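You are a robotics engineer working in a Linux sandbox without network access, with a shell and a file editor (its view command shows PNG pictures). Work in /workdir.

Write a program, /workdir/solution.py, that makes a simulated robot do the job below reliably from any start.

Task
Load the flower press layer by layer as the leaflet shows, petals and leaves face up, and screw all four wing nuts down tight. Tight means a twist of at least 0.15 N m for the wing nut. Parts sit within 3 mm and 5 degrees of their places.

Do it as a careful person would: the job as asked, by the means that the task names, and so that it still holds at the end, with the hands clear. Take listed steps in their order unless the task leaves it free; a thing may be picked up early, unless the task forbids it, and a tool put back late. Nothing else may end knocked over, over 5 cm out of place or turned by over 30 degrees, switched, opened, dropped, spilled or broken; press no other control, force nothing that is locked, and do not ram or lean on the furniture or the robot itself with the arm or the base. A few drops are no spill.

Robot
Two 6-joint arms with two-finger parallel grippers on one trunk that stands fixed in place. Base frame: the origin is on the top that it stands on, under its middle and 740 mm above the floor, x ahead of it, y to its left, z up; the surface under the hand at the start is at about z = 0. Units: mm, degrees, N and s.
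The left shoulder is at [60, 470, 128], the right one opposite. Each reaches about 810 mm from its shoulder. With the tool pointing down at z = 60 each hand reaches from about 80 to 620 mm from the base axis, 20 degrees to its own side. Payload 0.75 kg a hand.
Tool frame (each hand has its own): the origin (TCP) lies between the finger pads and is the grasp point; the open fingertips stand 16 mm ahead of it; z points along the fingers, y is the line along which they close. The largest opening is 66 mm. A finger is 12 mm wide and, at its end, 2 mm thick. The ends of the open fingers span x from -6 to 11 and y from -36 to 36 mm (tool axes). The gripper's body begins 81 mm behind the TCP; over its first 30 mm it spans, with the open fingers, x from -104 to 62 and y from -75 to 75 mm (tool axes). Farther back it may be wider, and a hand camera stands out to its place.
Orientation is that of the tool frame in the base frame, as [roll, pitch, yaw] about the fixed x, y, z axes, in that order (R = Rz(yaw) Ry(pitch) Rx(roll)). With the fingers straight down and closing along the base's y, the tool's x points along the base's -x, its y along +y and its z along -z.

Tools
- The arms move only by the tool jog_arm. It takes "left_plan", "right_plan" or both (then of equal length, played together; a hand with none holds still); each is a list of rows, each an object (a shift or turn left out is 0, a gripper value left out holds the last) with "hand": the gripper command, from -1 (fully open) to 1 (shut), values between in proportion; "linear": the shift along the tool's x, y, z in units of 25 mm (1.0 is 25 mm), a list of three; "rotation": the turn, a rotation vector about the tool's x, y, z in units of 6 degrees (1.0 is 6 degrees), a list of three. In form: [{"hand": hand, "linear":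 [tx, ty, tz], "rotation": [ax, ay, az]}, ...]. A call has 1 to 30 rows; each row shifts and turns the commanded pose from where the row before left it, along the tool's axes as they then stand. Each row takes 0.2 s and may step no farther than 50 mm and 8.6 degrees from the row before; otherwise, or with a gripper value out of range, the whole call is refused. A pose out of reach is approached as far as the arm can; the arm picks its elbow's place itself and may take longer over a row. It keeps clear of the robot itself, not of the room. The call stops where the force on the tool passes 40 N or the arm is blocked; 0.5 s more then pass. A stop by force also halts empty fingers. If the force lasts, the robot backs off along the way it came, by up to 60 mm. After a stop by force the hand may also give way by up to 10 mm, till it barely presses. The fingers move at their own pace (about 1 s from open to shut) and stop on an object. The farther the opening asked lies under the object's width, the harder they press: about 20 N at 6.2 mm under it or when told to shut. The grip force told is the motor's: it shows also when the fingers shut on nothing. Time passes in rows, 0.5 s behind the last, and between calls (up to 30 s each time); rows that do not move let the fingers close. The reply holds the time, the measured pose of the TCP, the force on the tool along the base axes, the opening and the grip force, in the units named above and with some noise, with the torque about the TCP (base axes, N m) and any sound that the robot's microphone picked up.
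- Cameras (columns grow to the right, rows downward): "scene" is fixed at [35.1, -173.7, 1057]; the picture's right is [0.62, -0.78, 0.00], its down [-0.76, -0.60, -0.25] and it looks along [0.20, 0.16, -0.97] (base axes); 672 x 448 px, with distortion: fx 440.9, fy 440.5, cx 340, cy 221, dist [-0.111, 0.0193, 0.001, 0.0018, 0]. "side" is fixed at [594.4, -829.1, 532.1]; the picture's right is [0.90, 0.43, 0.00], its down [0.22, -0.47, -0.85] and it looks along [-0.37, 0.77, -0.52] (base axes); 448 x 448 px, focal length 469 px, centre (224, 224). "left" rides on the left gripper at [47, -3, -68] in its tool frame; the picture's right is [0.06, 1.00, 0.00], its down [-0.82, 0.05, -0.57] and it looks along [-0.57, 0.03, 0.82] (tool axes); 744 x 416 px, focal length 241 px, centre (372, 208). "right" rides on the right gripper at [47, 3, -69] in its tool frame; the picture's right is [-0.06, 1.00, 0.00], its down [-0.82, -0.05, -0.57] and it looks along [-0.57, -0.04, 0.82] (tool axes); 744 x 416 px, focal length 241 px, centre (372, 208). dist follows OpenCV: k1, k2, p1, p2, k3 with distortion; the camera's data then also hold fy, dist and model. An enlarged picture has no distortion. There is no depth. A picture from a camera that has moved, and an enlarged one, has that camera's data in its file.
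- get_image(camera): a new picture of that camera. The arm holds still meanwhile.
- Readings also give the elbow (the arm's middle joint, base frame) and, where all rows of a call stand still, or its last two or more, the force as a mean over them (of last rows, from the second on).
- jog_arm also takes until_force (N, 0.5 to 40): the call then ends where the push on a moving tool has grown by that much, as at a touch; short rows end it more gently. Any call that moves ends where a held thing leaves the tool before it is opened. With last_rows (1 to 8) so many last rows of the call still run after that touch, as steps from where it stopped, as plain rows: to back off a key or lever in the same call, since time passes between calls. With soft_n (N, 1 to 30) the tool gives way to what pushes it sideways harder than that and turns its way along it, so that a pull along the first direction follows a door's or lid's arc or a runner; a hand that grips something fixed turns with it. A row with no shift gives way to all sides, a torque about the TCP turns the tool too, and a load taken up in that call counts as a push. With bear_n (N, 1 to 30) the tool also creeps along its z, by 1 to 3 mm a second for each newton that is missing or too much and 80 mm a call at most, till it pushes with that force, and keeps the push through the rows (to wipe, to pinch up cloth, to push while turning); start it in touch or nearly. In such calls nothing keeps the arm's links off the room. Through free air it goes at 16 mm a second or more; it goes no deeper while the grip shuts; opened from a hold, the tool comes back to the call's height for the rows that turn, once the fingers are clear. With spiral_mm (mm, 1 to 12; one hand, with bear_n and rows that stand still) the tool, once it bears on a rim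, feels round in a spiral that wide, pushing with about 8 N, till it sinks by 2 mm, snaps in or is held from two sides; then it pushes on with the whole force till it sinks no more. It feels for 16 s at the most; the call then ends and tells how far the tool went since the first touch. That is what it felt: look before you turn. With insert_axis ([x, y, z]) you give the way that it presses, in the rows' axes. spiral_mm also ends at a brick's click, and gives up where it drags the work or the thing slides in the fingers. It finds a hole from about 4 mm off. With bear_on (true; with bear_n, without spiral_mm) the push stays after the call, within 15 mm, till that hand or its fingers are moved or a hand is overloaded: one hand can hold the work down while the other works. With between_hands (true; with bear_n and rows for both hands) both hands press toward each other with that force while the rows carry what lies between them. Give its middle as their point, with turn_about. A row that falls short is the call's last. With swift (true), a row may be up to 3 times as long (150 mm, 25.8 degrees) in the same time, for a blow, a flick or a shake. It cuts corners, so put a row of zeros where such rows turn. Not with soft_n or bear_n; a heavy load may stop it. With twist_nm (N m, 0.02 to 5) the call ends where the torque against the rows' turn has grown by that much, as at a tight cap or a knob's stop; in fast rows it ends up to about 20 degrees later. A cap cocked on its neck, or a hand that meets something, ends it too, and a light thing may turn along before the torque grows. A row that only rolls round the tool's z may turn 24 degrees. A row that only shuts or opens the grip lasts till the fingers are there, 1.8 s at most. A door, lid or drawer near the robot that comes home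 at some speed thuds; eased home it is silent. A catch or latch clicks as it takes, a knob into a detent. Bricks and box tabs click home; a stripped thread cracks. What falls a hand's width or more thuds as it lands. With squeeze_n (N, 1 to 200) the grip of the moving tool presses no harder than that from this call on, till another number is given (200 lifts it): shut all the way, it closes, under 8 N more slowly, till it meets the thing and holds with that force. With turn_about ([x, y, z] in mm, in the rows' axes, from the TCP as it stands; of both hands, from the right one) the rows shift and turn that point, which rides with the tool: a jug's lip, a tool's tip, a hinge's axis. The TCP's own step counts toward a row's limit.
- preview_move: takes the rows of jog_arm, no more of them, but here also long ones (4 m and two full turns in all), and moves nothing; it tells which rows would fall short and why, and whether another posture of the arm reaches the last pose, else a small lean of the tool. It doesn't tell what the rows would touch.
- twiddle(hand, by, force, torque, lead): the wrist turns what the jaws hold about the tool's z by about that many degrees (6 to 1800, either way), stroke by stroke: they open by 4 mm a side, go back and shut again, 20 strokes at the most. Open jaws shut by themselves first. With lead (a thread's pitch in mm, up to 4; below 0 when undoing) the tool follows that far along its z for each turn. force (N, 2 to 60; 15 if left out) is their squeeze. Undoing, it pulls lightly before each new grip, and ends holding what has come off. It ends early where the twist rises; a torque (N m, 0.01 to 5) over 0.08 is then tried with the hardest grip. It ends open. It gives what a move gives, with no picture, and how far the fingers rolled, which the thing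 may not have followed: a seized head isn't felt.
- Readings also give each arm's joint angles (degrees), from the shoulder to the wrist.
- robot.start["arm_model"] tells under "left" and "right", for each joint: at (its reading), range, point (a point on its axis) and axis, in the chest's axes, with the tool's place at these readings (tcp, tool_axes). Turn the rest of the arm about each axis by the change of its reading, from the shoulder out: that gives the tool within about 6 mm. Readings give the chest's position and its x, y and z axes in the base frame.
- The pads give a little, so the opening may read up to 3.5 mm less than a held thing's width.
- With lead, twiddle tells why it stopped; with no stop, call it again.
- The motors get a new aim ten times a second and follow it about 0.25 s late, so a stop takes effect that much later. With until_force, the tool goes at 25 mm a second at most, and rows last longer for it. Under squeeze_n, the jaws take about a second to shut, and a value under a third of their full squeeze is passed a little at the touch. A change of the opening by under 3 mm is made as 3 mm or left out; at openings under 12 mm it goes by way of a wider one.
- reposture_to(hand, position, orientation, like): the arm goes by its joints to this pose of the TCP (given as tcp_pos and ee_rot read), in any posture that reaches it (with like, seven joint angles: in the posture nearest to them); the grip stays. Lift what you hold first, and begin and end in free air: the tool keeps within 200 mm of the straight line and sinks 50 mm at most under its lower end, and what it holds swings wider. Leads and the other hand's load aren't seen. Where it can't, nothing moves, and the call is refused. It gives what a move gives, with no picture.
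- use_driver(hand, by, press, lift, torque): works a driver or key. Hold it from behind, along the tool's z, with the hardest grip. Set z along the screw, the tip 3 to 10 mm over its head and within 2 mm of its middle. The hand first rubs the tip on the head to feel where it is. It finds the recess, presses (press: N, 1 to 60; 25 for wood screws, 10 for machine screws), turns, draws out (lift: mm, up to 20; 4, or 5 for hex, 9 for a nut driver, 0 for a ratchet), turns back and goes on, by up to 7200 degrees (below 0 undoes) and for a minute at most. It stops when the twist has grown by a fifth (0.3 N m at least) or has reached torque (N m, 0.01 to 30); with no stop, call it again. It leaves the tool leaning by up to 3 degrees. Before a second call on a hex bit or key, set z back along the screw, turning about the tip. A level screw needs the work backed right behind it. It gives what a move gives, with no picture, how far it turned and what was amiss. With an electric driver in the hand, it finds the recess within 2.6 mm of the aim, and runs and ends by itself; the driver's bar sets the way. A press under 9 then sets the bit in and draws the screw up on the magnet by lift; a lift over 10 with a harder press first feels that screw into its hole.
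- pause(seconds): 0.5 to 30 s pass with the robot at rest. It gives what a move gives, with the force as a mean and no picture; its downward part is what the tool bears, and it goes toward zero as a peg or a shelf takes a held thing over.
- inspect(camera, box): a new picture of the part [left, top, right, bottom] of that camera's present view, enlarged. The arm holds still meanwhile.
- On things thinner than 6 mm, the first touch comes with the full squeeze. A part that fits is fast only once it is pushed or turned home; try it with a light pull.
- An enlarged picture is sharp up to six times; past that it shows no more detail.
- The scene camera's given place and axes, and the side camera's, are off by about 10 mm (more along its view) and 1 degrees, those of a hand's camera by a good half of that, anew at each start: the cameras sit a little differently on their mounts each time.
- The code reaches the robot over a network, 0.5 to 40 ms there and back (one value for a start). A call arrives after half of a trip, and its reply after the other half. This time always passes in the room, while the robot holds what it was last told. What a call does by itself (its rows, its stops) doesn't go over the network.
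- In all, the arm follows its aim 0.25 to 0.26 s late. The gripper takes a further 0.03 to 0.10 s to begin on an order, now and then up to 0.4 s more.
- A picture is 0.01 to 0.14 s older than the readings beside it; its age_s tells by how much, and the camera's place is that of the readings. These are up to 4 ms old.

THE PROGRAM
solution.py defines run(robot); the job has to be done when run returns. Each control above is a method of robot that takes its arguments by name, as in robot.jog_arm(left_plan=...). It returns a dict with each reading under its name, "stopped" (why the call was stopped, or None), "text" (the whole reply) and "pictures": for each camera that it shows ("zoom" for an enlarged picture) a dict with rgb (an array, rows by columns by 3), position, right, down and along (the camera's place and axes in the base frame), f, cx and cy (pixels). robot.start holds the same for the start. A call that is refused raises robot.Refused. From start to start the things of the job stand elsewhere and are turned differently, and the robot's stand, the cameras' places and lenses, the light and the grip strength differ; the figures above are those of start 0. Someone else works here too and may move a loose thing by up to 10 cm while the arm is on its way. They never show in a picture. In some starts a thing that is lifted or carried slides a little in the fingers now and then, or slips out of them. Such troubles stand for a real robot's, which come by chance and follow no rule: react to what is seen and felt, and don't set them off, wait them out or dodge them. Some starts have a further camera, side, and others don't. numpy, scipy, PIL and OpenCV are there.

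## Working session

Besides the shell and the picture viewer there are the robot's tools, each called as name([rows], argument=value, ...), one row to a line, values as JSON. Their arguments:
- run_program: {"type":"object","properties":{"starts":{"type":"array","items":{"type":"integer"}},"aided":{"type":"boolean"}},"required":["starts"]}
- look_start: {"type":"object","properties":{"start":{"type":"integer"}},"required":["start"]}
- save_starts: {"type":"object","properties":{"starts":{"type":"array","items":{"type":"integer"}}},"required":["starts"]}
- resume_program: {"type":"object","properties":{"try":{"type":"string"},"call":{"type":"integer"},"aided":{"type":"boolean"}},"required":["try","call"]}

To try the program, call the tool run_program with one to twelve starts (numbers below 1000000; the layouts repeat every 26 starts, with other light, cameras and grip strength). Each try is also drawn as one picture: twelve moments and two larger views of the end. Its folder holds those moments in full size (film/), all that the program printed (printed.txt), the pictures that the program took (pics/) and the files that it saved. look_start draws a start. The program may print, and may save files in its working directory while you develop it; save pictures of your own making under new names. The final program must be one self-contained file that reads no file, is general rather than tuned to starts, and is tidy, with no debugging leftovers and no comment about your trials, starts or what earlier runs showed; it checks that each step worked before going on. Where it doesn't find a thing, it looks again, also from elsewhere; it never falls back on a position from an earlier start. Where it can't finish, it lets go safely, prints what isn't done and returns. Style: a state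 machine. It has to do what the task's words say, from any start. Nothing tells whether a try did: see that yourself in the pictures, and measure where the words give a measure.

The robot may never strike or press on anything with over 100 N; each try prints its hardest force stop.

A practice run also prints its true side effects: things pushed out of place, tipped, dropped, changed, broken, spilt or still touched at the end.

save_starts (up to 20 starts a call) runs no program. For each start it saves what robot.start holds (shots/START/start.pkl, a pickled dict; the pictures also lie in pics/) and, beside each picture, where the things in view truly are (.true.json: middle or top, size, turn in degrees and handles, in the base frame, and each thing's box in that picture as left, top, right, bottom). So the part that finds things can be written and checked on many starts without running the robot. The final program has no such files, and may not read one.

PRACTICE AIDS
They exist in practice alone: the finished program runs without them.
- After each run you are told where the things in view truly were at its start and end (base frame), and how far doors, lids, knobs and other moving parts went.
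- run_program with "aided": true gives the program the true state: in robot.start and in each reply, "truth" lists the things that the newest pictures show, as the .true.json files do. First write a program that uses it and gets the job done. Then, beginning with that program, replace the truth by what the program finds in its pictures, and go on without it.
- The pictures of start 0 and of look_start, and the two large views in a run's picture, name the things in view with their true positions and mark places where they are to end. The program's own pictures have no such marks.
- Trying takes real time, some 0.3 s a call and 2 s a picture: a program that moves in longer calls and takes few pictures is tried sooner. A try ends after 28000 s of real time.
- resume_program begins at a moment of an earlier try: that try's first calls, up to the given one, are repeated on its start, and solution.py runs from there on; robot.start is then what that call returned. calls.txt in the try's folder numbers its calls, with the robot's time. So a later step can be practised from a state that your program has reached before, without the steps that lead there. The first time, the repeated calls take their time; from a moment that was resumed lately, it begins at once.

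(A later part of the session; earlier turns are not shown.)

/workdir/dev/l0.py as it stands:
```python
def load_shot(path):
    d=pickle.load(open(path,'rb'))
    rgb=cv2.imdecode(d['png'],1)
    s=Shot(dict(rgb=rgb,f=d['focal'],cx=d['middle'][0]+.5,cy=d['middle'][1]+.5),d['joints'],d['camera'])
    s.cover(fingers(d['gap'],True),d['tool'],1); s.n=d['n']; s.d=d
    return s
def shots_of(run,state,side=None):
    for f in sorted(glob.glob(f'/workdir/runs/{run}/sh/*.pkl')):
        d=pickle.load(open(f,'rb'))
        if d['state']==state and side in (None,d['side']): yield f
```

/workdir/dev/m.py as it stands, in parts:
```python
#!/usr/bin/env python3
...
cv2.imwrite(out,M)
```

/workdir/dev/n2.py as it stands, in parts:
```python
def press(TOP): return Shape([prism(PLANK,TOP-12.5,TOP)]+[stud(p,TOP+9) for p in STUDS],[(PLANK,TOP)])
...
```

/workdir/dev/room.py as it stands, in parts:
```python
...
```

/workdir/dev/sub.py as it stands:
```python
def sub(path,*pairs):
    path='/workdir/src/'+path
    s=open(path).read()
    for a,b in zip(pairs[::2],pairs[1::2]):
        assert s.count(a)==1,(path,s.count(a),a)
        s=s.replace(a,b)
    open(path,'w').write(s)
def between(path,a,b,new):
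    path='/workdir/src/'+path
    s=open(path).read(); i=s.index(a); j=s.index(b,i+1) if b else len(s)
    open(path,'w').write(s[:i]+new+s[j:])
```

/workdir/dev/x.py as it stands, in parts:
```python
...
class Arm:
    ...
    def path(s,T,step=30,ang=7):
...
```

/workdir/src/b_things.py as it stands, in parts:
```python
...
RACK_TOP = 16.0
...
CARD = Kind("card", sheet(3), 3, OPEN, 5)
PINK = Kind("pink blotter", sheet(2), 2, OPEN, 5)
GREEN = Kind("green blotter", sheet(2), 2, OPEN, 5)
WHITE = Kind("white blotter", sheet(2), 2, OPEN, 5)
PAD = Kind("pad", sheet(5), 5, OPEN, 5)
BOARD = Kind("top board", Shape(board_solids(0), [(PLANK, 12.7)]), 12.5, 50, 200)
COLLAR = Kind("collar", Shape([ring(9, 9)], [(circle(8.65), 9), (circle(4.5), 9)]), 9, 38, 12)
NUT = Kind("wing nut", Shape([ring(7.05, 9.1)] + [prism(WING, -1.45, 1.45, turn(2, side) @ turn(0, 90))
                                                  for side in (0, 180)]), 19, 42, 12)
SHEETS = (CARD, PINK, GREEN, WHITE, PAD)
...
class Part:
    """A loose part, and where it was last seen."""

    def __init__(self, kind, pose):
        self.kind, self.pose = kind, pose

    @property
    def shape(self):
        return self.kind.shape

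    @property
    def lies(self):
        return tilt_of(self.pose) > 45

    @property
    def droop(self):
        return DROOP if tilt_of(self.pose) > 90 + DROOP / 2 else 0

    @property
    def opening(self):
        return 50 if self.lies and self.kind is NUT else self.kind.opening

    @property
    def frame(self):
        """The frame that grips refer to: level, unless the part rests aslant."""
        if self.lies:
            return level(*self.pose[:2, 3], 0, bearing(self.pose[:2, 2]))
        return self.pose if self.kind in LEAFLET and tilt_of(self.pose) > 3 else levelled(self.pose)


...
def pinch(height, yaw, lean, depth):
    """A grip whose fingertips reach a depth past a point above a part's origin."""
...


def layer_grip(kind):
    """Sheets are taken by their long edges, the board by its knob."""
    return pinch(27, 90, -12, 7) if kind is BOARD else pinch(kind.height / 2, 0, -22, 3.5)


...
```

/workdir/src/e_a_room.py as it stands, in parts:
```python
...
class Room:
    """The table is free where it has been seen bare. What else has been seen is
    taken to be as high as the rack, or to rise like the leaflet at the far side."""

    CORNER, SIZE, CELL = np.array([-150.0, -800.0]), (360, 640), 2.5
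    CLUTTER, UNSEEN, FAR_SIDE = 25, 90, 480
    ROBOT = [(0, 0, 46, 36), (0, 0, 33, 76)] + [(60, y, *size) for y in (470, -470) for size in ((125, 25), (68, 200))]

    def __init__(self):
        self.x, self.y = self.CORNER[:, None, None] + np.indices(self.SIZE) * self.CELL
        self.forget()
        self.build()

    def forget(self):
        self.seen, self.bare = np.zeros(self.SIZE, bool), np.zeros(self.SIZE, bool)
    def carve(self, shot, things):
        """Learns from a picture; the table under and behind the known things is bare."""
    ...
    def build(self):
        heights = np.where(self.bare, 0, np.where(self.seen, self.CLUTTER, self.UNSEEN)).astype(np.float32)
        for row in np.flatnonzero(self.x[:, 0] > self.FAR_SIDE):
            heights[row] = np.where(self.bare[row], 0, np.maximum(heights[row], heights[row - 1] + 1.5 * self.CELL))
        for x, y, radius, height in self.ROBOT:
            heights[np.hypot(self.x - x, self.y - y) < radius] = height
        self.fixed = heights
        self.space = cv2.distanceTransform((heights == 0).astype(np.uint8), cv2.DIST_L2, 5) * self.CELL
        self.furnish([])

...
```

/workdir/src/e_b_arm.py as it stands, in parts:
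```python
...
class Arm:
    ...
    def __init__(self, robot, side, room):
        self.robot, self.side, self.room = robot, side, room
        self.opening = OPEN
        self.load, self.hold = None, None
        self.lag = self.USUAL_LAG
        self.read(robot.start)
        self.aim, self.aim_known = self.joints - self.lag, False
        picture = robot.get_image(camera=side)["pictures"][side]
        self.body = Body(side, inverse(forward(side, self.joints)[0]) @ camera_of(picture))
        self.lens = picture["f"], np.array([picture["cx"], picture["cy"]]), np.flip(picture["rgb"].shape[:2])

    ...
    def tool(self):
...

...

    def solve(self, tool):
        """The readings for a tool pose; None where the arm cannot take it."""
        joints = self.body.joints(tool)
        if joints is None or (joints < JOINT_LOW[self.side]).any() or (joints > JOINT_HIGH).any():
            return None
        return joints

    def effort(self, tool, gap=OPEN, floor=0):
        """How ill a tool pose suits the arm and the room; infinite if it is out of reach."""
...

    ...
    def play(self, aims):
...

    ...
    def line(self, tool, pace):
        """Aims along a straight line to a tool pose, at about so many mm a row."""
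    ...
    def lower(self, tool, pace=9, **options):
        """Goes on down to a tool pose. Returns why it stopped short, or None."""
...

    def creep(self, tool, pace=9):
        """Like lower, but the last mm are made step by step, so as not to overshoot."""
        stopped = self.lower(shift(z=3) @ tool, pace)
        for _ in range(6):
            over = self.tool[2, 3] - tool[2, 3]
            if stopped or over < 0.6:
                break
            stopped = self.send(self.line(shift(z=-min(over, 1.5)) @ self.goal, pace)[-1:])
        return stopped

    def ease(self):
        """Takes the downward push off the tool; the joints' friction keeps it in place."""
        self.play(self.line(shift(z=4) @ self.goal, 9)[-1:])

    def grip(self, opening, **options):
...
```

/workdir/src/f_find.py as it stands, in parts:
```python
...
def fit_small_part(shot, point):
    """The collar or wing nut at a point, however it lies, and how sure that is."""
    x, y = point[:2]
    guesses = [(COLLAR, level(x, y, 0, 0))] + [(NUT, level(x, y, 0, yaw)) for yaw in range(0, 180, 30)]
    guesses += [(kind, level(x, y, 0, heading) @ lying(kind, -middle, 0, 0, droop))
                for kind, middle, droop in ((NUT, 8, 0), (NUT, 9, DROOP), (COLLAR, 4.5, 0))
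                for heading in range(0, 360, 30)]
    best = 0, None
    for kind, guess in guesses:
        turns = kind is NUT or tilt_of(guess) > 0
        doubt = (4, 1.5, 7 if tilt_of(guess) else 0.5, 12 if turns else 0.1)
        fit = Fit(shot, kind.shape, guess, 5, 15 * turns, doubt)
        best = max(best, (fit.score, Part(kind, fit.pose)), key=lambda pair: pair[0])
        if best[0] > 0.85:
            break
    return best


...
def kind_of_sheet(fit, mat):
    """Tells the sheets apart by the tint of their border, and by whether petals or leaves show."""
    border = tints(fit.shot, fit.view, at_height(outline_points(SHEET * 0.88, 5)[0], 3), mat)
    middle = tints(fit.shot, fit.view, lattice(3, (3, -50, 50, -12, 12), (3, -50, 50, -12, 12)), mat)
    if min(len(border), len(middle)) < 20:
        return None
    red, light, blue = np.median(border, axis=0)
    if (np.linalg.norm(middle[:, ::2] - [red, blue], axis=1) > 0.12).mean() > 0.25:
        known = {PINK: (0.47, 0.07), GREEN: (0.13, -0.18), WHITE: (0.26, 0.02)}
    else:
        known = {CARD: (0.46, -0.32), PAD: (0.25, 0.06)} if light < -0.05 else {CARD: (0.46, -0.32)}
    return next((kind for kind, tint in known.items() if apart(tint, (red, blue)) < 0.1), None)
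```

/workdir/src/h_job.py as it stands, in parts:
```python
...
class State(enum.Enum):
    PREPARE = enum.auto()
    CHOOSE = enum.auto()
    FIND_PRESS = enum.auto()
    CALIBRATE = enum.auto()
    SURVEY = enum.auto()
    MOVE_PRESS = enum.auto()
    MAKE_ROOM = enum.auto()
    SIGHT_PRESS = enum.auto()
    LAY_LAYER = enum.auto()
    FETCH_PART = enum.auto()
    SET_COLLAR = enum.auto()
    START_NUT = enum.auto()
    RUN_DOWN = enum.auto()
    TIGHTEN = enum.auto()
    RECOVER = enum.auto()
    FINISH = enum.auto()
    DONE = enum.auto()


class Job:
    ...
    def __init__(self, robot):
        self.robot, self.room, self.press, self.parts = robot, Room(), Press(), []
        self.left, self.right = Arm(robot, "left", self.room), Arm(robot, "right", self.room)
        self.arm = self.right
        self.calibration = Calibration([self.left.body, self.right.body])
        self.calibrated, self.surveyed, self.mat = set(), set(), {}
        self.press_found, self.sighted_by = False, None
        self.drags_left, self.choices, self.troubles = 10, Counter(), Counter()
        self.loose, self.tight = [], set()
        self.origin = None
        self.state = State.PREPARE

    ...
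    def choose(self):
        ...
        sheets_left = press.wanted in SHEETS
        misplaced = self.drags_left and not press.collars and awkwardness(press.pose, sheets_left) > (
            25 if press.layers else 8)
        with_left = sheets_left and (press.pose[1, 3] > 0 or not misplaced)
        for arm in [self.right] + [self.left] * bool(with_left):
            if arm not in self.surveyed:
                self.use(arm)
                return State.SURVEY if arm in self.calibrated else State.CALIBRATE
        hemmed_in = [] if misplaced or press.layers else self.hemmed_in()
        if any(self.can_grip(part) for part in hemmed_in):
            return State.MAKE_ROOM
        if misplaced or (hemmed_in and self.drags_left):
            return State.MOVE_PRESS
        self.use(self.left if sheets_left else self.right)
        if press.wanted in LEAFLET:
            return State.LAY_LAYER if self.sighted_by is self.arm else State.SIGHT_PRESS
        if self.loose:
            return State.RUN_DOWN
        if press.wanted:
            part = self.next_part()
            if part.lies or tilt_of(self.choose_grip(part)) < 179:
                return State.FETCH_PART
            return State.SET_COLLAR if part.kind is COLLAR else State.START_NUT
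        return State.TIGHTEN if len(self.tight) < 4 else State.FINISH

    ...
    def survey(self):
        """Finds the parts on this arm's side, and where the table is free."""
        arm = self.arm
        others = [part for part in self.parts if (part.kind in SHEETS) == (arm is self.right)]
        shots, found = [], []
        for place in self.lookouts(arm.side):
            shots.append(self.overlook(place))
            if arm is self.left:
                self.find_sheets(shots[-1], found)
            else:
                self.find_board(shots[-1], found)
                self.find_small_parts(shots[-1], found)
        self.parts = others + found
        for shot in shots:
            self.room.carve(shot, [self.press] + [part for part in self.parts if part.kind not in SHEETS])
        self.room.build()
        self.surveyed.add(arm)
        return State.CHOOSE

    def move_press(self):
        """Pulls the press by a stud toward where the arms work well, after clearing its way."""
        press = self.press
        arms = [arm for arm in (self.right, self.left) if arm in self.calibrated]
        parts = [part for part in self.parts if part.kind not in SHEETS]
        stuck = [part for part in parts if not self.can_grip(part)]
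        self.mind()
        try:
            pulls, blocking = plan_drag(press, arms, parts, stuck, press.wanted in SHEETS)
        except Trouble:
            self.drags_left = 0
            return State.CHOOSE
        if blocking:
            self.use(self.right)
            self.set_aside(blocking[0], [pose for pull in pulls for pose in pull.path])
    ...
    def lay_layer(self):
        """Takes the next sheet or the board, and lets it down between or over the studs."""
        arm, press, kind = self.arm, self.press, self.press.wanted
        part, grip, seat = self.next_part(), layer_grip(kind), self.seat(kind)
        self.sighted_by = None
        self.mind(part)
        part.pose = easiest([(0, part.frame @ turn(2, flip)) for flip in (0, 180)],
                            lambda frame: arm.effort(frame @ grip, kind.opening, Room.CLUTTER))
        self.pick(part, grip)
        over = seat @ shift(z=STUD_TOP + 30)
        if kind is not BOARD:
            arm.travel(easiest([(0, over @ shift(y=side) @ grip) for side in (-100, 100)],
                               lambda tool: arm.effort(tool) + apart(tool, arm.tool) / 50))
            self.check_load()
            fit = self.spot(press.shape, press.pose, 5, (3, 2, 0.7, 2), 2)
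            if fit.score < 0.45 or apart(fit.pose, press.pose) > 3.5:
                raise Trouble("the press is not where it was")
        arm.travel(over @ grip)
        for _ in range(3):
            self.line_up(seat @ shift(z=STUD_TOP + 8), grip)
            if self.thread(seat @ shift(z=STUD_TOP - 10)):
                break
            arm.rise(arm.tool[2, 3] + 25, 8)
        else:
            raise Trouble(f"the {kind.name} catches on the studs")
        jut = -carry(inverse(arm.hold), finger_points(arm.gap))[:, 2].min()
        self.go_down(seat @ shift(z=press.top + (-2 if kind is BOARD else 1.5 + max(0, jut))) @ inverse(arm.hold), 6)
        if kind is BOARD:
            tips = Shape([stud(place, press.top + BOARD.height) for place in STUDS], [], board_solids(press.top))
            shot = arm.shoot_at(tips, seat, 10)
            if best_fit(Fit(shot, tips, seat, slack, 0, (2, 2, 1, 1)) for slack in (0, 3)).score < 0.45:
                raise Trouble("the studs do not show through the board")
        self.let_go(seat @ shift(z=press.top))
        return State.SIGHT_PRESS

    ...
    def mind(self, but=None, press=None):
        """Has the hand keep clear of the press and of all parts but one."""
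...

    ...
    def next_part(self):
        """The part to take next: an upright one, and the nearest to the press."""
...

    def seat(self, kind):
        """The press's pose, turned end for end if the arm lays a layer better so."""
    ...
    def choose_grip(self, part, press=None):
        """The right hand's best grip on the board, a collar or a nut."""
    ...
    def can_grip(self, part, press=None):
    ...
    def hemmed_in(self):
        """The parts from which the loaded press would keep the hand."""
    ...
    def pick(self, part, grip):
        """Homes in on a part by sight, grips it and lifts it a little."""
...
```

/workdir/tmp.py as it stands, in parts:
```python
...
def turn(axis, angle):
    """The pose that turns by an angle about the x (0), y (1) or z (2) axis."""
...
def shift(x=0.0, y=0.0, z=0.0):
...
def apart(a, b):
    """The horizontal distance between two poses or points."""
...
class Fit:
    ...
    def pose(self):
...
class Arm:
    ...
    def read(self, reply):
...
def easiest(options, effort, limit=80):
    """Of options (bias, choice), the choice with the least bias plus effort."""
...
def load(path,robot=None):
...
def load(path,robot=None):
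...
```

```bash
cd /workdir && sed -n '/^881 /,/^909 /p;/^1036 /,/^1075 /p' runs/046_start7/log.txt | grep -v inspect | awk '{$3="";print}' | cut -c1-190 | sed 's/jog_arm  right//' | head -52; ls runs/046_start7/film | tail -4; grep -n "fit_small_part collar" runs/046_start0/trace.txt runs/046_start2/trace.txt | grep "t[89][0-9]\.\|t10" | grep "s=0.[6-9]" | cut -c1-150
```

```text
882  9 {} [207.0, 6.0, 98.1] [71.3, 30.7, 0.0, 70.5, 3.9, 79.0, -124.2] [0.5, 2.1, 3.3] [-0.25, 0.07, 0.04] 13.3 11.9
883  9 {} [206.9, 4.9, 99.0] [71.3, 30.5, 0.0, 70.6, 3.9, 79.1, -124.5] [0.5, 0.9, 4.0] [-0.26, 0.18, 0.02] 13.3 11.8
884  9 {} [207.5, 5.6, 98.7] [71.3, 30.6, 0.0, 70.6, 3.8, 78.9, -124.6] [0.6, 1.0, 3.7] [-0.25, 0.13, 0.04] 13.3 12.4
885  9 {} [207.1, 5.1, 98.0] [71.3, 30.3, 0.0, 71.1, 3.8, 78.5, -124.3] [2.2, 2.0, 4.1] [-0.24, 0.07, 0.01] 13.3 11.9
886  9 {} [206.8, 5.2, 98.0] [71.3, 30.4, 0.0, 71.0, 3.9, 78.6, -124.4] [0.6, 1.2, 3.5] [-0.22, 0.16, 0.0] 13.3 11.7
887  9 {} [206.9, 4.7, 98.2] [71.3, 30.3, 0.0, 71.1, 3.9, 78.6, -124.3] [1.0, 2.3, 3.8] [-0.25, 0.13, 0.0] 13.3 12.1
888  7 {} [207.4, 5.5, 89.9] [71.3, 30.8, 0.0, 71.8, 3.8, 77.3, -124.3] [-0.3, -0.5, 6.8] [-0.27, 0.17, 0.01] 13.3 11.5
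889  24 {} [208.9, 4.5, 88.4] [71.0, 31.0, 0.0, 72.0, 4.1, 77.3, 159.2] [-1.3, -6.3, 4.6] [0.02, 0.04, 0.0] 13.1 10.9
891  8 {} [207.9, 2.4, 103.6] [71.0, 30.9, 0.0, 69.0, 4.0, 81.8, 159.7] [-0.5, -2.9, -4.2] [0.26, 0.02, -0.02] 13.1 11.4
892  3 {} [208.0, 2.5, 109.7] [71.0, 30.9, 0.0, 67.9, 4.0, 83.2, 159.8] [-0.8, -2.2, -4.2] [0.28, 0.0, -0.03] 13.1 11.2
893  28 {} [208.2, 2.9, 119.3] [71.0, 30.7, 0.0, 66.3, 3.8, 84.9, 18.0] [2.2, 5.7, -1.5] [-0.11, 0.02, 0.02] 13.1 11.5
894  30 {} [208.2, 2.8, 125.2] [71.0, 30.6, 0.0, 65.5, 3.9, 85.8, -124.3] [1.1, 5.0, -3.0] [-0.07, 0.0, 0.0] 13.1 11.2
897  9 {} [206.9, 7.2, 140.3] [71.8, 27.7, 0.0, 67.4, 2.7, 82.5, -119.9] [-0.1, 0.8, 4.3] [-0.24, 0.14, -0.03] 13.1 11.3
898  9 {} [205.4, 7.0, 126.8] [72.0, 29.5, 0.0, 66.8, 2.6, 83.4, -119.7] [0.3, 1.9, 3.5] [-0.23, 0.13, -0.01] 13.1 11.2
899  9 {} [204.6, 5.4, 125.6] [72.0, 29.1, 0.0, 67.9, 2.7, 82.7, -119.9] [0.6, 1.2, 4.1] [-0.23, 0.17, -0.03] 13.1 11.6
903  9 {} [206.6, 5.8, 96.6] [72.9, 32.7, 0.0, 67.3, -0.1, 82.8, -113.4] [1.0, 2.4, 3.3] [-0.24, 0.07, -0.01] 13.1 11.4
904  9 {} [205.8, 5.6, 95.0] [73.0, 32.7, 0.0, 67.6, -0.1, 82.5, -113.4] [-1.5, -3.8, 2.3] [0.27, -0.06, 0.03] 13.1 11.2
905  6 {} [205.9, 5.7, 87.7] [73.0, 33.2, 0.0, 68.3, -0.1, 81.6, -113.4] [0.8, 1.6, 6.0] [-0.27, 0.09, -0.01] 13.1 11.2
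906  23 {} [206.0, 5.0, 85.5] [72.8, 33.2, 0.0, 68.7, 0.2, 81.2, 159.1] [-0.5, 0.2, 2.2] [-0.2, 0.14, -0.02] 13.1 11.5
908  1 {} [205.8, 5.4, 85.2] [72.9, 33.2, 0.0, 68.7, 0.1, 81.0, 159.4] [0.2, 1.5, 3.8] [-0.23, 0.1, -0.01] 42.1 0.1
909  4 {} [204.7, 3.9, 109.9] [73.0, 33.1, 0.0, 64.1, 0.1, 87.4, 159.4] [-0.6, 0.0, -5.6] [0.29, 0.02, 0.02] 42.1 0.2
1037  7 {} [205.5, 5.9, 91.4] [72.5, 30.6, 0.0, 71.9, 1.3, 77.3, -32.0] [-0.9, -0.2, 2.8] [-0.24, 0.11, 0.01] 42.2 0.1
1038  1 {} [205.6, 6.7, 90.5] [72.5, 30.7, 0.0, 71.9, 1.3, 77.1, -32.0] [0.7, 0.6, 4.1] [-0.25, 0.13, 0.0] 42.2 0.1
1039  1 {} [205.6, 6.2, 88.6] [72.5, 30.7, 0.0, 72.2, 1.3, 76.8, -32.0] [2.3, 1.4, 4.1] [-0.23, 0.11, -0.02] 42.2 0.0
1040  1 {'squeeze_n': 200} [204.0, 6.3, 86.6] [72.6, 30.8, 0.0, 72.6, 1.6, 76.4, -32.0] [1.2, 2.9, 5.9] [-0.33, 0.21, 0.02] 12.9 27.6
1041  11 {'twist_nm': 0.1} [205.5, 2.3, 86.0] [72.2, 30.7, 0.0, 72.8, 1.6, 77.0, 158.6] [-0.3, -4.0, 8.1] [-0.14, -0.06, 0.07] 12.9 27.8
1042  1 {} [204.9, 3.9, 86.1] [72.4, 30.7, 0.0, 72.8, 1.4, 76.6, 159.4] [-2.5, -7.1, 0.9] [-0.22, 0.14, 0.03] 41.9 0.1
1043  9 {} [204.8, 5.5, 85.1] [72.5, 30.7, 0.0, 72.8, 1.6, 76.3, -20.3] [-2.0, -7.2, 1.1] [0.22, -0.01, -0.05] 41.9 0.0
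1044  1 {'squeeze_n': 200} [204.9, 5.5, 85.0] [72.5, 30.8, 0.0, 72.8, 1.4, 76.2, -20.4] [0.5, 1.9, 3.6] [-0.19, 0.19, 0.03] 12.9 28.3
1045  11 {'twist_nm': 0.1} [205.2, 4.0, 84.8] [72.4, 30.8, 0.0, 72.9, 1.5, 76.5, 158.8] [-2.4, -8.4, 1.7] [0.27, 0.04, -0.04] 12.9 27.6
1046  1 {} [205.4, 3.6, 84.9] [72.4, 30.8, 0.0, 72.8, 1.4, 76.7, 159.0] [2.1, 3.9, 0.4] [-0.2, 0.16, 0.01] 41.9 0.0
1047  9 {} [205.5, 5.2, 84.7] [72.4, 30.8, 0.0, 72.9, 1.5, 76.2, -20.3] [-2.3, -5.3, -0.1] [0.23, 0.02, -0.02] 41.9 0.1
1048  1 {'squeeze_n': 200} [205.1, 5.3, 84.6] [72.4, 30.8, 0.0, 72.9, 1.5, 76.2, -20.6] [0.7, 1.7, 4.9] [-0.21, -0.05, 0.0] 13.0 27.8
1049  11 {'twist_nm': 0.1} [205.2, 4.4, 84.2] [72.4, 30.8, 0.0, 72.9, 1.5, 76.3, 158.9] [-2.1, -7.6, 0.0] [0.31, 0.01, 0.0] 12.9 28.4
1050  1 {} [205.1, 5.0, 84.2] [72.4, 30.8, 0.0, 72.9, 1.5, 76.1, 159.1] [0.2, 0.7, -0.4] [0.16, -0.03, -0.03] 41.9 0.1
1051  9 {} [205.2, 4.5, 84.2] [72.4, 30.8, 0.0, 72.9, 1.4, 76.3, -20.1] [-3.0, -10.2, -1.6] [0.25, 0.0, -0.01] 41.9 0.0
1052  1 {'squeeze_n': 200} [204.9, 4.7, 84.2] [72.5, 30.9, 0.0, 72.9, 1.4, 76.3, -20.5] [-1.0, -7.4, -0.4] [0.31, -0.01, -0.03] 13.0 28.0
1053  11 {'twist_nm': 0.1} [204.9, 5.1, 83.8] [72.4, 30.9, 0.0, 72.9, 1.5, 76.2, 158.6] [0.0, -1.1, 1.7] [-0.21, 0.0, 0.06] 12.9 28.5
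1054  1 {} [205.3, 5.0, 83.8] [72.4, 30.9, 0.0, 72.8, 1.4, 76.2, 159.2] [-2.4, -8.0, -1.4] [0.2, -0.01, 0.02] 41.9 0.1
1055  9 {} [205.1, 4.8, 83.5] [72.5, 30.9, 0.0, 72.9, 1.4, 76.2, -20.4] [-1.6, -2.4, 0.0] [-0.05, 0.08, 0.01] 41.9 0.1
1056  1 {'squeeze_n': 200} [204.8, 5.0, 83.5] [72.4, 30.9, 0.0, 72.9, 1.5, 76.2, -20.8] [-0.3, -1.2, -0.4] [0.14, -0.14, -0.01] 12.9 27.8
1057  11 {'twist_nm': 0.1} [204.8, 4.7, 83.1] [72.4, 31.0, 0.0, 72.9, 1.5, 76.2, 158.5] [1.4, 2.1, 2.9] [-0.29, 0.05, 0.06] 12.7 27.9
1058  1 {} [204.8, 4.9, 83.3] [72.4, 31.0, 0.0, 72.9, 1.5, 76.2, 158.7] [2.0, 5.7, 1.3] [-0.29, -0.01, 0.04] 41.9 0.1
1059  9 {} [204.6, 4.4, 83.3] [72.5, 31.0, 0.0, 72.9, 1.5, 76.3, -20.5] [-0.8, -2.9, -0.1] [-0.03, -0.08, 0.03] 41.9 0.2
1060  1 {'squeeze_n': 200} [204.8, 4.4, 83.2] [72.5, 31.0, 0.0, 72.9, 1.3, 76.3, -20.6] [1.7, 2.8, 3.1] [-0.27, 0.17, -0.01] 12.7 27.7
1061  11 {'twist_nm': 0.1} [204.5, 5.5, 82.8] [72.5, 31.0, 0.0, 72.9, 1.5, 76.1, 158.7] [1.4, 3.5, 0.9] [-0.27, -0.08, 0.08] 12.7 28.0
1062  1 {} [204.5, 5.5, 83.0] [72.5, 31.0, 0.0, 72.9, 1.5, 76.1, 158.8] [2.1, 4.9, 1.1] [-0.29, 0.04, 0.0] 41.9 0.1
1063  9 {} [204.6, 4.7, 83.0] [72.5, 31.0, 0.0, 72.9, 1.4, 76.3, -20.6] [-1.1, -0.9, 0.2] [-0.07, 0.0, 0.01] 41.9 0.1
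1064  1 {'squeeze_n': 200} [204.5, 4.3, 83.0] [72.5, 31.0, 0.0, 72.9, 1.4, 76.4, -20.8] [-2.2, -7.0, 0.5] [0.26, -0.04, -0.04] 12.7 28.7
1065  21 {'twist_nm': 0.1} [203.9, 5.7, 82.5] [72.6, 31.1, 0.0, 72.8, 1.5, 76.2, 158.4] [-0.7, -2.1, -0.6] [-0.08, -0.14, 0.04] 12.7 27.9
1066  1 {} [204.5, 4.9, 82.5] [72.6, 31.1, 0.0, 72.8, 1.4, 76.4, 159.0] [-2.8, -8.8, -3.2] [0.29, 0.0, -0.02] 41.7 0.1
1067  9 {} [203.9, 5.7, 82.7] [72.6, 31.1, 0.0, 72.8, 1.5, 76.3, -20.8] [-1.5, -2.8, -1.2] [0.06, -0.1, 0.0] 41.7 0.1
08_978s.png
09_1211s.png
10_1493s.png
11_1795s.png
runs/046_start0/trace.txt:17:    [33] fit_small_part collar s=0.62 n=141 (227.5 -360.2 8.9 y-98.6 t92.3) 
runs/046_start0/trace.txt:62:    [105] fit_small_part collar s=0.81 n=49 (455.8 -50.9 9.1 y107.3 t98.8) 
runs/046_start2/trace.txt:27:    [39] fit_small_part collar s=0.96 n=51 (467.4 -28.1 8.5 y99.3 t82.2) 
runs/046_start2/trace.txt:29:    [50] fit_small_part collar s=0.77 n=78 (179.4 -254.0 8.7 y69.9 t101.6) 
```

```bash
cd /workdir && cat > dev/t1.py <<'E'
import re
bad=[];tot=0; t0=time.time()
for run in ['046_start%d'%k for k in (0,2,3,4,5,7)]+['045_start%d'%k for k in (0,1,2,3,5,7)]:
    tr=open(f'/workdir/runs/{run}/trace.txt').read()
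    for m in re.finditer(r'\[(\d+)\] fit_small_part collar s=([\d.]+) n=(\d+) \(([-\d.]+) ([-\d.]+) ([-\d.]+) y([-\d.]+) t([-\d.]+)',tr):
        if float(m[2])>0.6:
            tot+=1
            if float(m[8])>45 and float(m[2])>0.68: bad.append((run,int(m[1]))); print(run,m[0])
print(tot)
os.system('python3 dev/m.py v/a.jpg 3 0.62 '+' '.join(f'runs/{r}/ov/{n:04d}_collar.jpg' for r,n in bad[:9]))
E
cat solution.py dev/l0.py dev/room.py dev/t1.py > tmp.py && python3 tmp.py 2>&1 | tail -22
```

```text
046_start0 [105] fit_small_part collar s=0.81 n=49 (455.8 -50.9 9.1 y107.3 t98.8
046_start2 [39] fit_small_part collar s=0.96 n=51 (467.4 -28.1 8.5 y99.3 t82.2
046_start2 [50] fit_small_part collar s=0.77 n=78 (179.4 -254.0 8.7 y69.9 t101.6
046_start4 [97] fit_small_part collar s=0.70 n=81 (130.7 -243.6 9.2 y-4.4 t95.7
046_start7 [73] fit_small_part collar s=0.80 n=48 (450.0 -122.5 8.9 y98.8 t99.2
131
```

View /workdir/v/a.jpg

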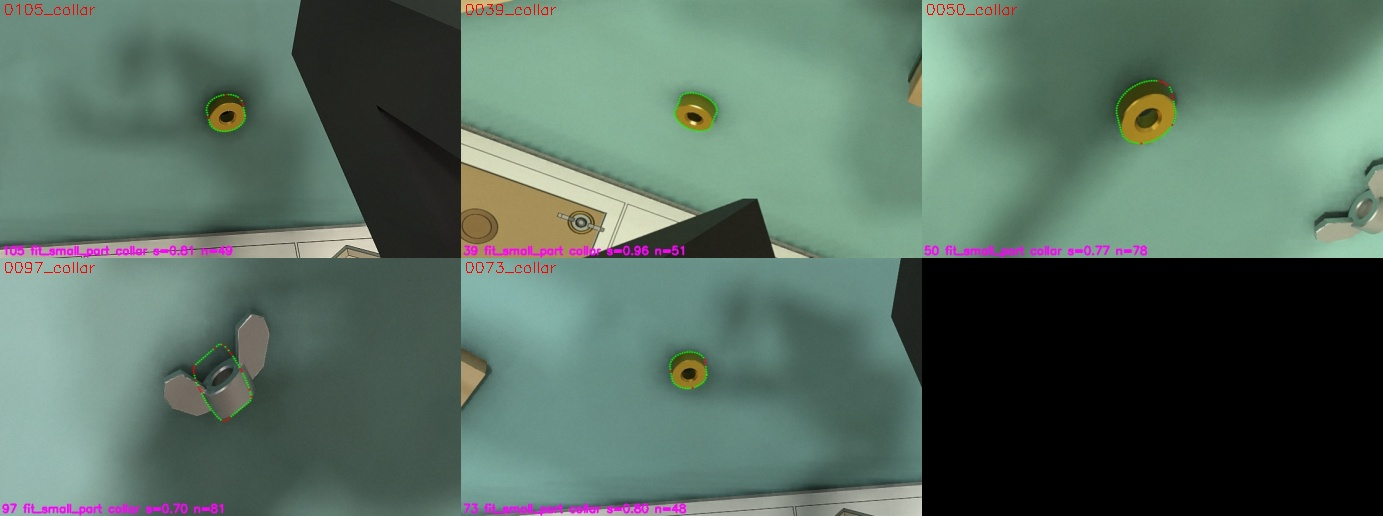

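```bash
cd /workdir && cp -r src /tmp/src_046 && cat > /tmp/e1.py <<'E'
import sys; sys.path.insert(0,'dev'); from sub import *
sub('e_a_room.py',
'''    CLUTTER, UNSEEN, FAR_SIDE = 25, 90, 480
''','''    CLUTTER, UNSEEN, NEAR_SIDE, FAR_SIDE = 25, 90, 100, 480
''',
'((125, 25), (68, 200))','((122, 12), (68, 200))',
'''        heights = np.where(self.bare, 0, np.where(self.seen, self.CLUTTER, self.UNSEEN)).astype(np.float32)
''','''        low = self.seen | (self.x < self.NEAR_SIDE)
        heights = np.where(self.bare, 0, np.where(low, self.CLUTTER, self.UNSEEN)).astype(np.float32)
''')
sub('b_things.py',
'return 50 if self.lies and self.kind is NUT else self.kind.opening','return 45 if self.lies and self.kind is NUT else self.kind.opening',
'''    @property
    def droop(self):''','''    @property
    def on_table(self):
        return self.kind not in SHEETS or self.pose[2, 3] < RACK_TOP - 5

    @property
    def droop(self):''',
'''    @property
    def progress(self):''','''    @property
    def free_stud(self):
        """The number of the stud that the next collar or nut goes on."""
        return min(set(range(4)) - set(self.collars if self.wanted is COLLAR else self.nuts))

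    @property
    def progress(self):''',
'''def layer_grip(kind):
    """Sheets are taken by their long edges, the board by its knob."""
    return pinch(27, 90, -12, 7) if kind is BOARD else pinch(kind.height / 2, 0, -22, 3.5)
''','''def layer_grip(kind, lean=0):
    """Sheets are taken by their long edges, the board by its knob."""
    return pinch(27, 90, lean - 12, 7) if kind is BOARD else pinch(kind.height / 2, 0, lean - 22, 3.5)
''')
sub('e_b_arm.py',
'''        self.load, self.hold = None, None
''','''        self.load, self.hold, self.width = None, None, 0
''',
'''    def solve(self, tool):''','''    @property
    def holds(self):
        """Whether the fingers are still as far apart as when they took the load."""
        return self.load is not None and self.gap > max(5, self.width - 3)

    def solve(self, tool):''',
'''        """Like lower, but the last mm are made step by step, so as not to overshoot."""
        stopped = self.lower(shift(z=3) @ tool, pace)
        for _ in range(6):
            over = self.tool[2, 3] - tool[2, 3]
            if stopped or over < 0.6:
                break
''','''        """Like lower, but the last mm are made step by step, and only till the tool touches."""
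        friction = max(self.force[2], 3)
        stopped = self.lower(shift(z=3) @ tool, pace)
        for _ in range(6):
            over = self.tool[2, 3] - tool[2, 3]
            if stopped or over < 0.6 or self.force[2] > friction + 3.5:
                break
''',
'''        self.play(self.line(shift(z=4) @ self.goal, 9)[-1:])
''','''        for _ in range(3):
            self.play(self.line(shift(z=4) @ self.goal, 9)[-1:])
            if self.force[2] < 2.5:
                break

    def lift_off(self):
        """Rises a little by the shoulder alone; the fingers swerve when all joints turn back at once."""
        self.play([self.aim - [0, angle, 0, 0, 0, 0] for angle in (1, 2, 3)])
''')
sub('f_find.py',
'''    """The collar or wing nut at a point, however it lies, and how sure that is."""''',
'''    """The collar or wing nut at a point, however it lies, and how sure that is. A lying
    collar has so plain an outline that it fits other things too, so it counts for less."""''',
'''        best = max(best, (fit.score, Part(kind, fit.pose)), key=lambda pair: pair[0])
''','''        score = fit.score - 0.2 * (kind is COLLAR and turns)
        best = max(best, (score, Part(kind, fit.pose)), key=lambda pair: pair[0])
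''',
'''        known = {PINK: (0.47, 0.07), GREEN: (0.13, -0.18), WHITE: (0.26, 0.02)}
    else:
        known = {CARD: (0.46, -0.32), PAD: (0.25, 0.06)} if light < -0.05 else {CARD: (0.46, -0.32)}
    return next((kind for kind, tint in known.items() if apart(tint, (red, blue)) < 0.1), None)
''','''        known = {PINK: (0.43, 0.07), GREEN: (0.13, -0.17), WHITE: (0.25, 0.02)}
    else:
        known = {CARD: (0.46, -0.31), PAD: (0.24, 0.05)} if light < -0.05 else {CARD: (0.46, -0.31)}
    miss, kind = min(((apart(tint, (red, blue)), kind) for kind, tint in known.items()), key=lambda pair: pair[0])
    return kind if miss < 0.13 else None
''')
sub('h_job.py',
'''    FETCH_PART = enum.auto()
''','''    FETCH_PART = enum.auto()
    CHECK_STUD = enum.auto()
''',
'''        self.press_found, self.sighted_by = False, None
        self.drags_left''','''        self.press_found, self.sighted_by, self.stud_checked = False, None, True
        self.drags_left''',
'''        self.origin = None
''','''        self.origin, self.lost_at = None, None
''',
'''        hemmed_in = [] if misplaced or press.layers else self.hemmed_in()
        if any(self.can_grip(part) for part in hemmed_in):''','''        hemmed_in = [] if misplaced or press.collars else self.hemmed_in()
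        if any(self.can_grip(part) for part in hemmed_in):''',
'''        if press.wanted:
            part = self.next_part()
''','''        if press.wanted:
            if not self.stud_checked:
                return State.CHECK_STUD
            part = self.next_part()
''',
'''            self.room.carve(shot, [self.press] + [part for part in self.parts if part.kind not in SHEETS])''',
'''            self.room.carve(shot, [self.press] + [part for part in self.parts if part.on_table])''',
'''        parts = [part for part in self.parts if part.kind not in SHEETS]
        stuck = [part for part in parts if not self.can_grip(part)]
''','''        parts = [part for part in self.parts if part.on_table]
        stuck = [part for part in parts if part.kind in SHEETS or not self.can_grip(part)]
''',
'''        part, grip, seat = self.next_part(), layer_grip(kind), self.seat(kind)
        self.sighted_by = None
        self.mind(part)
        part.pose = easiest([(0, part.frame @ turn(2, flip)) for flip in (0, 180)],
                            lambda frame: arm.effort(frame @ grip, kind.opening, Room.CLUTTER))
        self.pick(part, grip)
''','''        part, seat = self.next_part(), self.seat(kind)
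        self.sighted_by = None
        grip = self.choose_grip(part)
        if grip[1, 1] + grip[1, 0] * 0 < 0:
            pass
        self.pick(part, grip)
''')
E
grep -n "def sub" -A14 dev/sub.py | head -40
```

```text
1:def sub(path,*pairs):
2-    path='/workdir/src/'+path
3-    s=open(path).read()
4-    for a,b in zip(pairs[::2],pairs[1::2]):
5-        assert s.count(a)==1,(path,s.count(a),a)
6-        s=s.replace(a,b)
7-    open(path,'w').write(s)
8-def between(path,a,b,new):
9-    path='/workdir/src/'+path
10-    s=open(path).read(); i=s.index(a); j=s.index(b,i+1) if b else len(s)
11-    open(path,'w').write(s[:i]+new+s[j:])
```

```bash
cd /workdir && cat /tmp/e1.py && wc -l src/*.py && cat mk.sh
```

```text
import sys; sys.path.insert(0,'dev'); from sub import *
sub('e_a_room.py',
'''    CLUTTER, UNSEEN, FAR_SIDE = 25, 90, 480
''','''    CLUTTER, UNSEEN, NEAR_SIDE, FAR_SIDE = 25, 90, 100, 480
''',
'((125, 25), (68, 200))','((122, 12), (68, 200))',
'''        heights = np.where(self.bare, 0, np.where(self.seen, self.CLUTTER, self.UNSEEN)).astype(np.float32)
''','''        low = self.seen | (self.x < self.NEAR_SIDE)
        heights = np.where(self.bare, 0, np.where(low, self.CLUTTER, self.UNSEEN)).astype(np.float32)
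''')
sub('b_things.py',
'return 50 if self.lies and self.kind is NUT else self.kind.opening','return 45 if self.lies and self.kind is NUT else self.kind.opening',
'''    @property
    def droop(self):''','''    @property
    def on_table(self):
        return self.kind not in SHEETS or self.pose[2, 3] < RACK_TOP - 5

    @property
    def droop(self):''',
'''    @property
    def progress(self):''','''    @property
    def free_stud(self):
        """The number of the stud that the next collar or nut goes on."""
        return min(set(range(4)) - set(self.collars if self.wanted is COLLAR else self.nuts))

    @property
    def progress(self):''',
'''def layer_grip(kind):
    """Sheets are taken by their long edges, the board by its knob."""
    return pinch(27, 90, -12, 7) if kind is BOARD else pinch(kind.height / 2, 0, -22, 3.5)
''','''def layer_grip(kind, lean=0):
    """Sheets are taken by their long edges, the board by its knob."""
    return pinch(27, 90, lean - 12, 7) if kind is BOARD else pinch(kind.height / 2, 0, lean - 22, 3.5)
''')
sub('e_b_arm.py',
'''        self.load, self.hold = None, None
''','''        self.load, self.hold, self.width = None, None, 0
''',
'''    def solve(self, tool):''','''    @property
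    def holds(self):
        """Whether the fingers are still as far apart as when they took the load."""
        return self.load is not None and self.gap > max(5, self.width - 3)

    def solve(self, tool):''',
'''        """Like lower, but the last mm are made step by step, so as not to overshoot."""
        stopped = self.lower(shift(z=3) @ tool, pace)
        for _ in range(6):
            over = self.tool[2, 3] - tool[2, 3]
            if stopped or over < 0.6:
                break
''','''        """Like lower, but the last mm are made step by step, and only till the tool touches."""
        friction = max(self.force[2], 3)
        stopped = self.lower(shift(z=3) @ tool, pace)
        for _ in range(6):
            over = self.tool[2, 3] - tool[2, 3]
            if stopped or over < 0.6 or self.force[2] > friction + 3.5:
                break
''',
'''        self.play(self.line(shift(z=4) @ self.goal, 9)[-1:])
''','''        for _ in range(3):
            self.play(self.line(shift(z=4) @ self.goal, 9)[-1:])
            if self.force[2] < 2.5:
                break

    def lift_off(self):
        """Rises a little by the shoulder alone; the fingers swerve when all joints turn back at once."""
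        self.play([self.aim - [0, angle, 0, 0, 0, 0] for angle in (1, 2, 3)])
''')
sub('f_find.py',
'''    """The collar or wing nut at a point, however it lies, and how sure that is."""''',
'''    """The collar or wing nut at a point, however it lies, and how sure that is. A lying
    collar has so plain an outline that it fits other things too, so it counts for less."""''',
'''        best = max(best, (fit.score, Part(kind, fit.pose)), key=lambda pair: pair[0])
''','''        score = fit.score - 0.2 * (kind is COLLAR and turns)
        best = max(best, (score, Part(kind, fit.pose)), key=lambda pair: pair[0])
''',
'''        known = {PINK: (0.47, 0.07), GREEN: (0.13, -0.18), WHITE: (0.26, 0.02)}
    else:
        known = {CARD: (0.46, -0.32), PAD: (0.25, 0.06)} if light < -0.05 else {CARD: (0.46, -0.32)}
    return next((kind for kind, tint in known.items() if apart(tint, (red, blue)) < 0.1), None)
''','''        known = {PINK: (0.43, 0.07), GREEN: (0.13, -0.17), WHITE: (0.25, 0.02)}
    else:
        known = {CARD: (0.46, -0.31), PAD: (0.24, 0.05)} if light < -0.05 else {CARD: (0.46, -0.31)}
    miss, kind = min(((apart(tint, (red, blue)), kind) for kind, tint in known.items()), key=lambda pair: pair[0])
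    return kind if miss < 0.13 else None
''')
sub('h_job.py',
'''    FETCH_PART = enum.auto()
''','''    FETCH_PART = enum.auto()
    CHECK_STUD = enum.auto()
''',
'''        self.press_found, self.sighted_by = False, None
        self.drags_left''','''        self.press_found, self.sighted_by, self.stud_checked = False, None, True
        self.drags_left''',
'''        self.origin = None
''','''        self.origin, self.lost_at = None, None
''',
'''        hemmed_in = [] if misplaced or press.layers else self.hemmed_in()
        if any(self.can_grip(part) for part in hemmed_in):''','''        hemmed_in = [] if misplaced or press.collars else self.hemmed_in()
        if any(self.can_grip(part) for part in hemmed_in):''',
'''        if press.wanted:
            part = self.next_part()
''','''        if press.wanted:
            if not self.stud_checked:
                return State.CHECK_STUD
            part = self.next_part()
''',
'''            self.room.carve(shot, [self.press] + [part for part in self.parts if part.kind not in SHEETS])''',
'''            self.room.carve(shot, [self.press] + [part for part in self.parts if part.on_table])''',
'''        parts = [part for part in self.parts if part.kind not in SHEETS]
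        stuck = [part for part in parts if not self.can_grip(part)]
''','''        parts = [part for part in self.parts if part.on_table]
        stuck = [part for part in parts if part.kind in SHEETS or not self.can_grip(part)]
''',
'''        part, grip, seat = self.next_part(), layer_grip(kind), self.seat(kind)
        self.sighted_by = None
        self.mind(part)
        part.pose = easiest([(0, part.frame @ turn(2, flip)) for flip in (0, 180)],
                            lambda frame: arm.effort(frame @ grip, kind.opening, Room.CLUTTER))
        self.pick(part, grip)
''','''        part, seat = self.next_part(), self.seat(kind)
        self.sighted_by = None
        grip = self.choose_grip(part)
        if grip[1, 1] + grip[1, 0] * 0 < 0:
            pass
        self.pick(part, grip)
''')
  148 src/a_geometry.py
  208 src/b_things.py
  175 src/c_shot.py
  152 src/d_kin.py
   85 src/e_a_room.py
  258 src/e_b_arm.py
  131 src/f_find.py
  109 src/g_plan.py
  724 src/h_job.py
 1990 total
#!/bin/bash
# usage: mk.sh [python lines appended]   |  mk.sh final
cd /workdir
if [ "$1" = final ]; then cat src/*.py > solution.py; else (cat src/*.py dev/h.py dev/hook.py; for l in "$@"; do echo "$l"; done) > solution.py; fi
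python3 -m py_compile solution.py && wc -l solution.py
```

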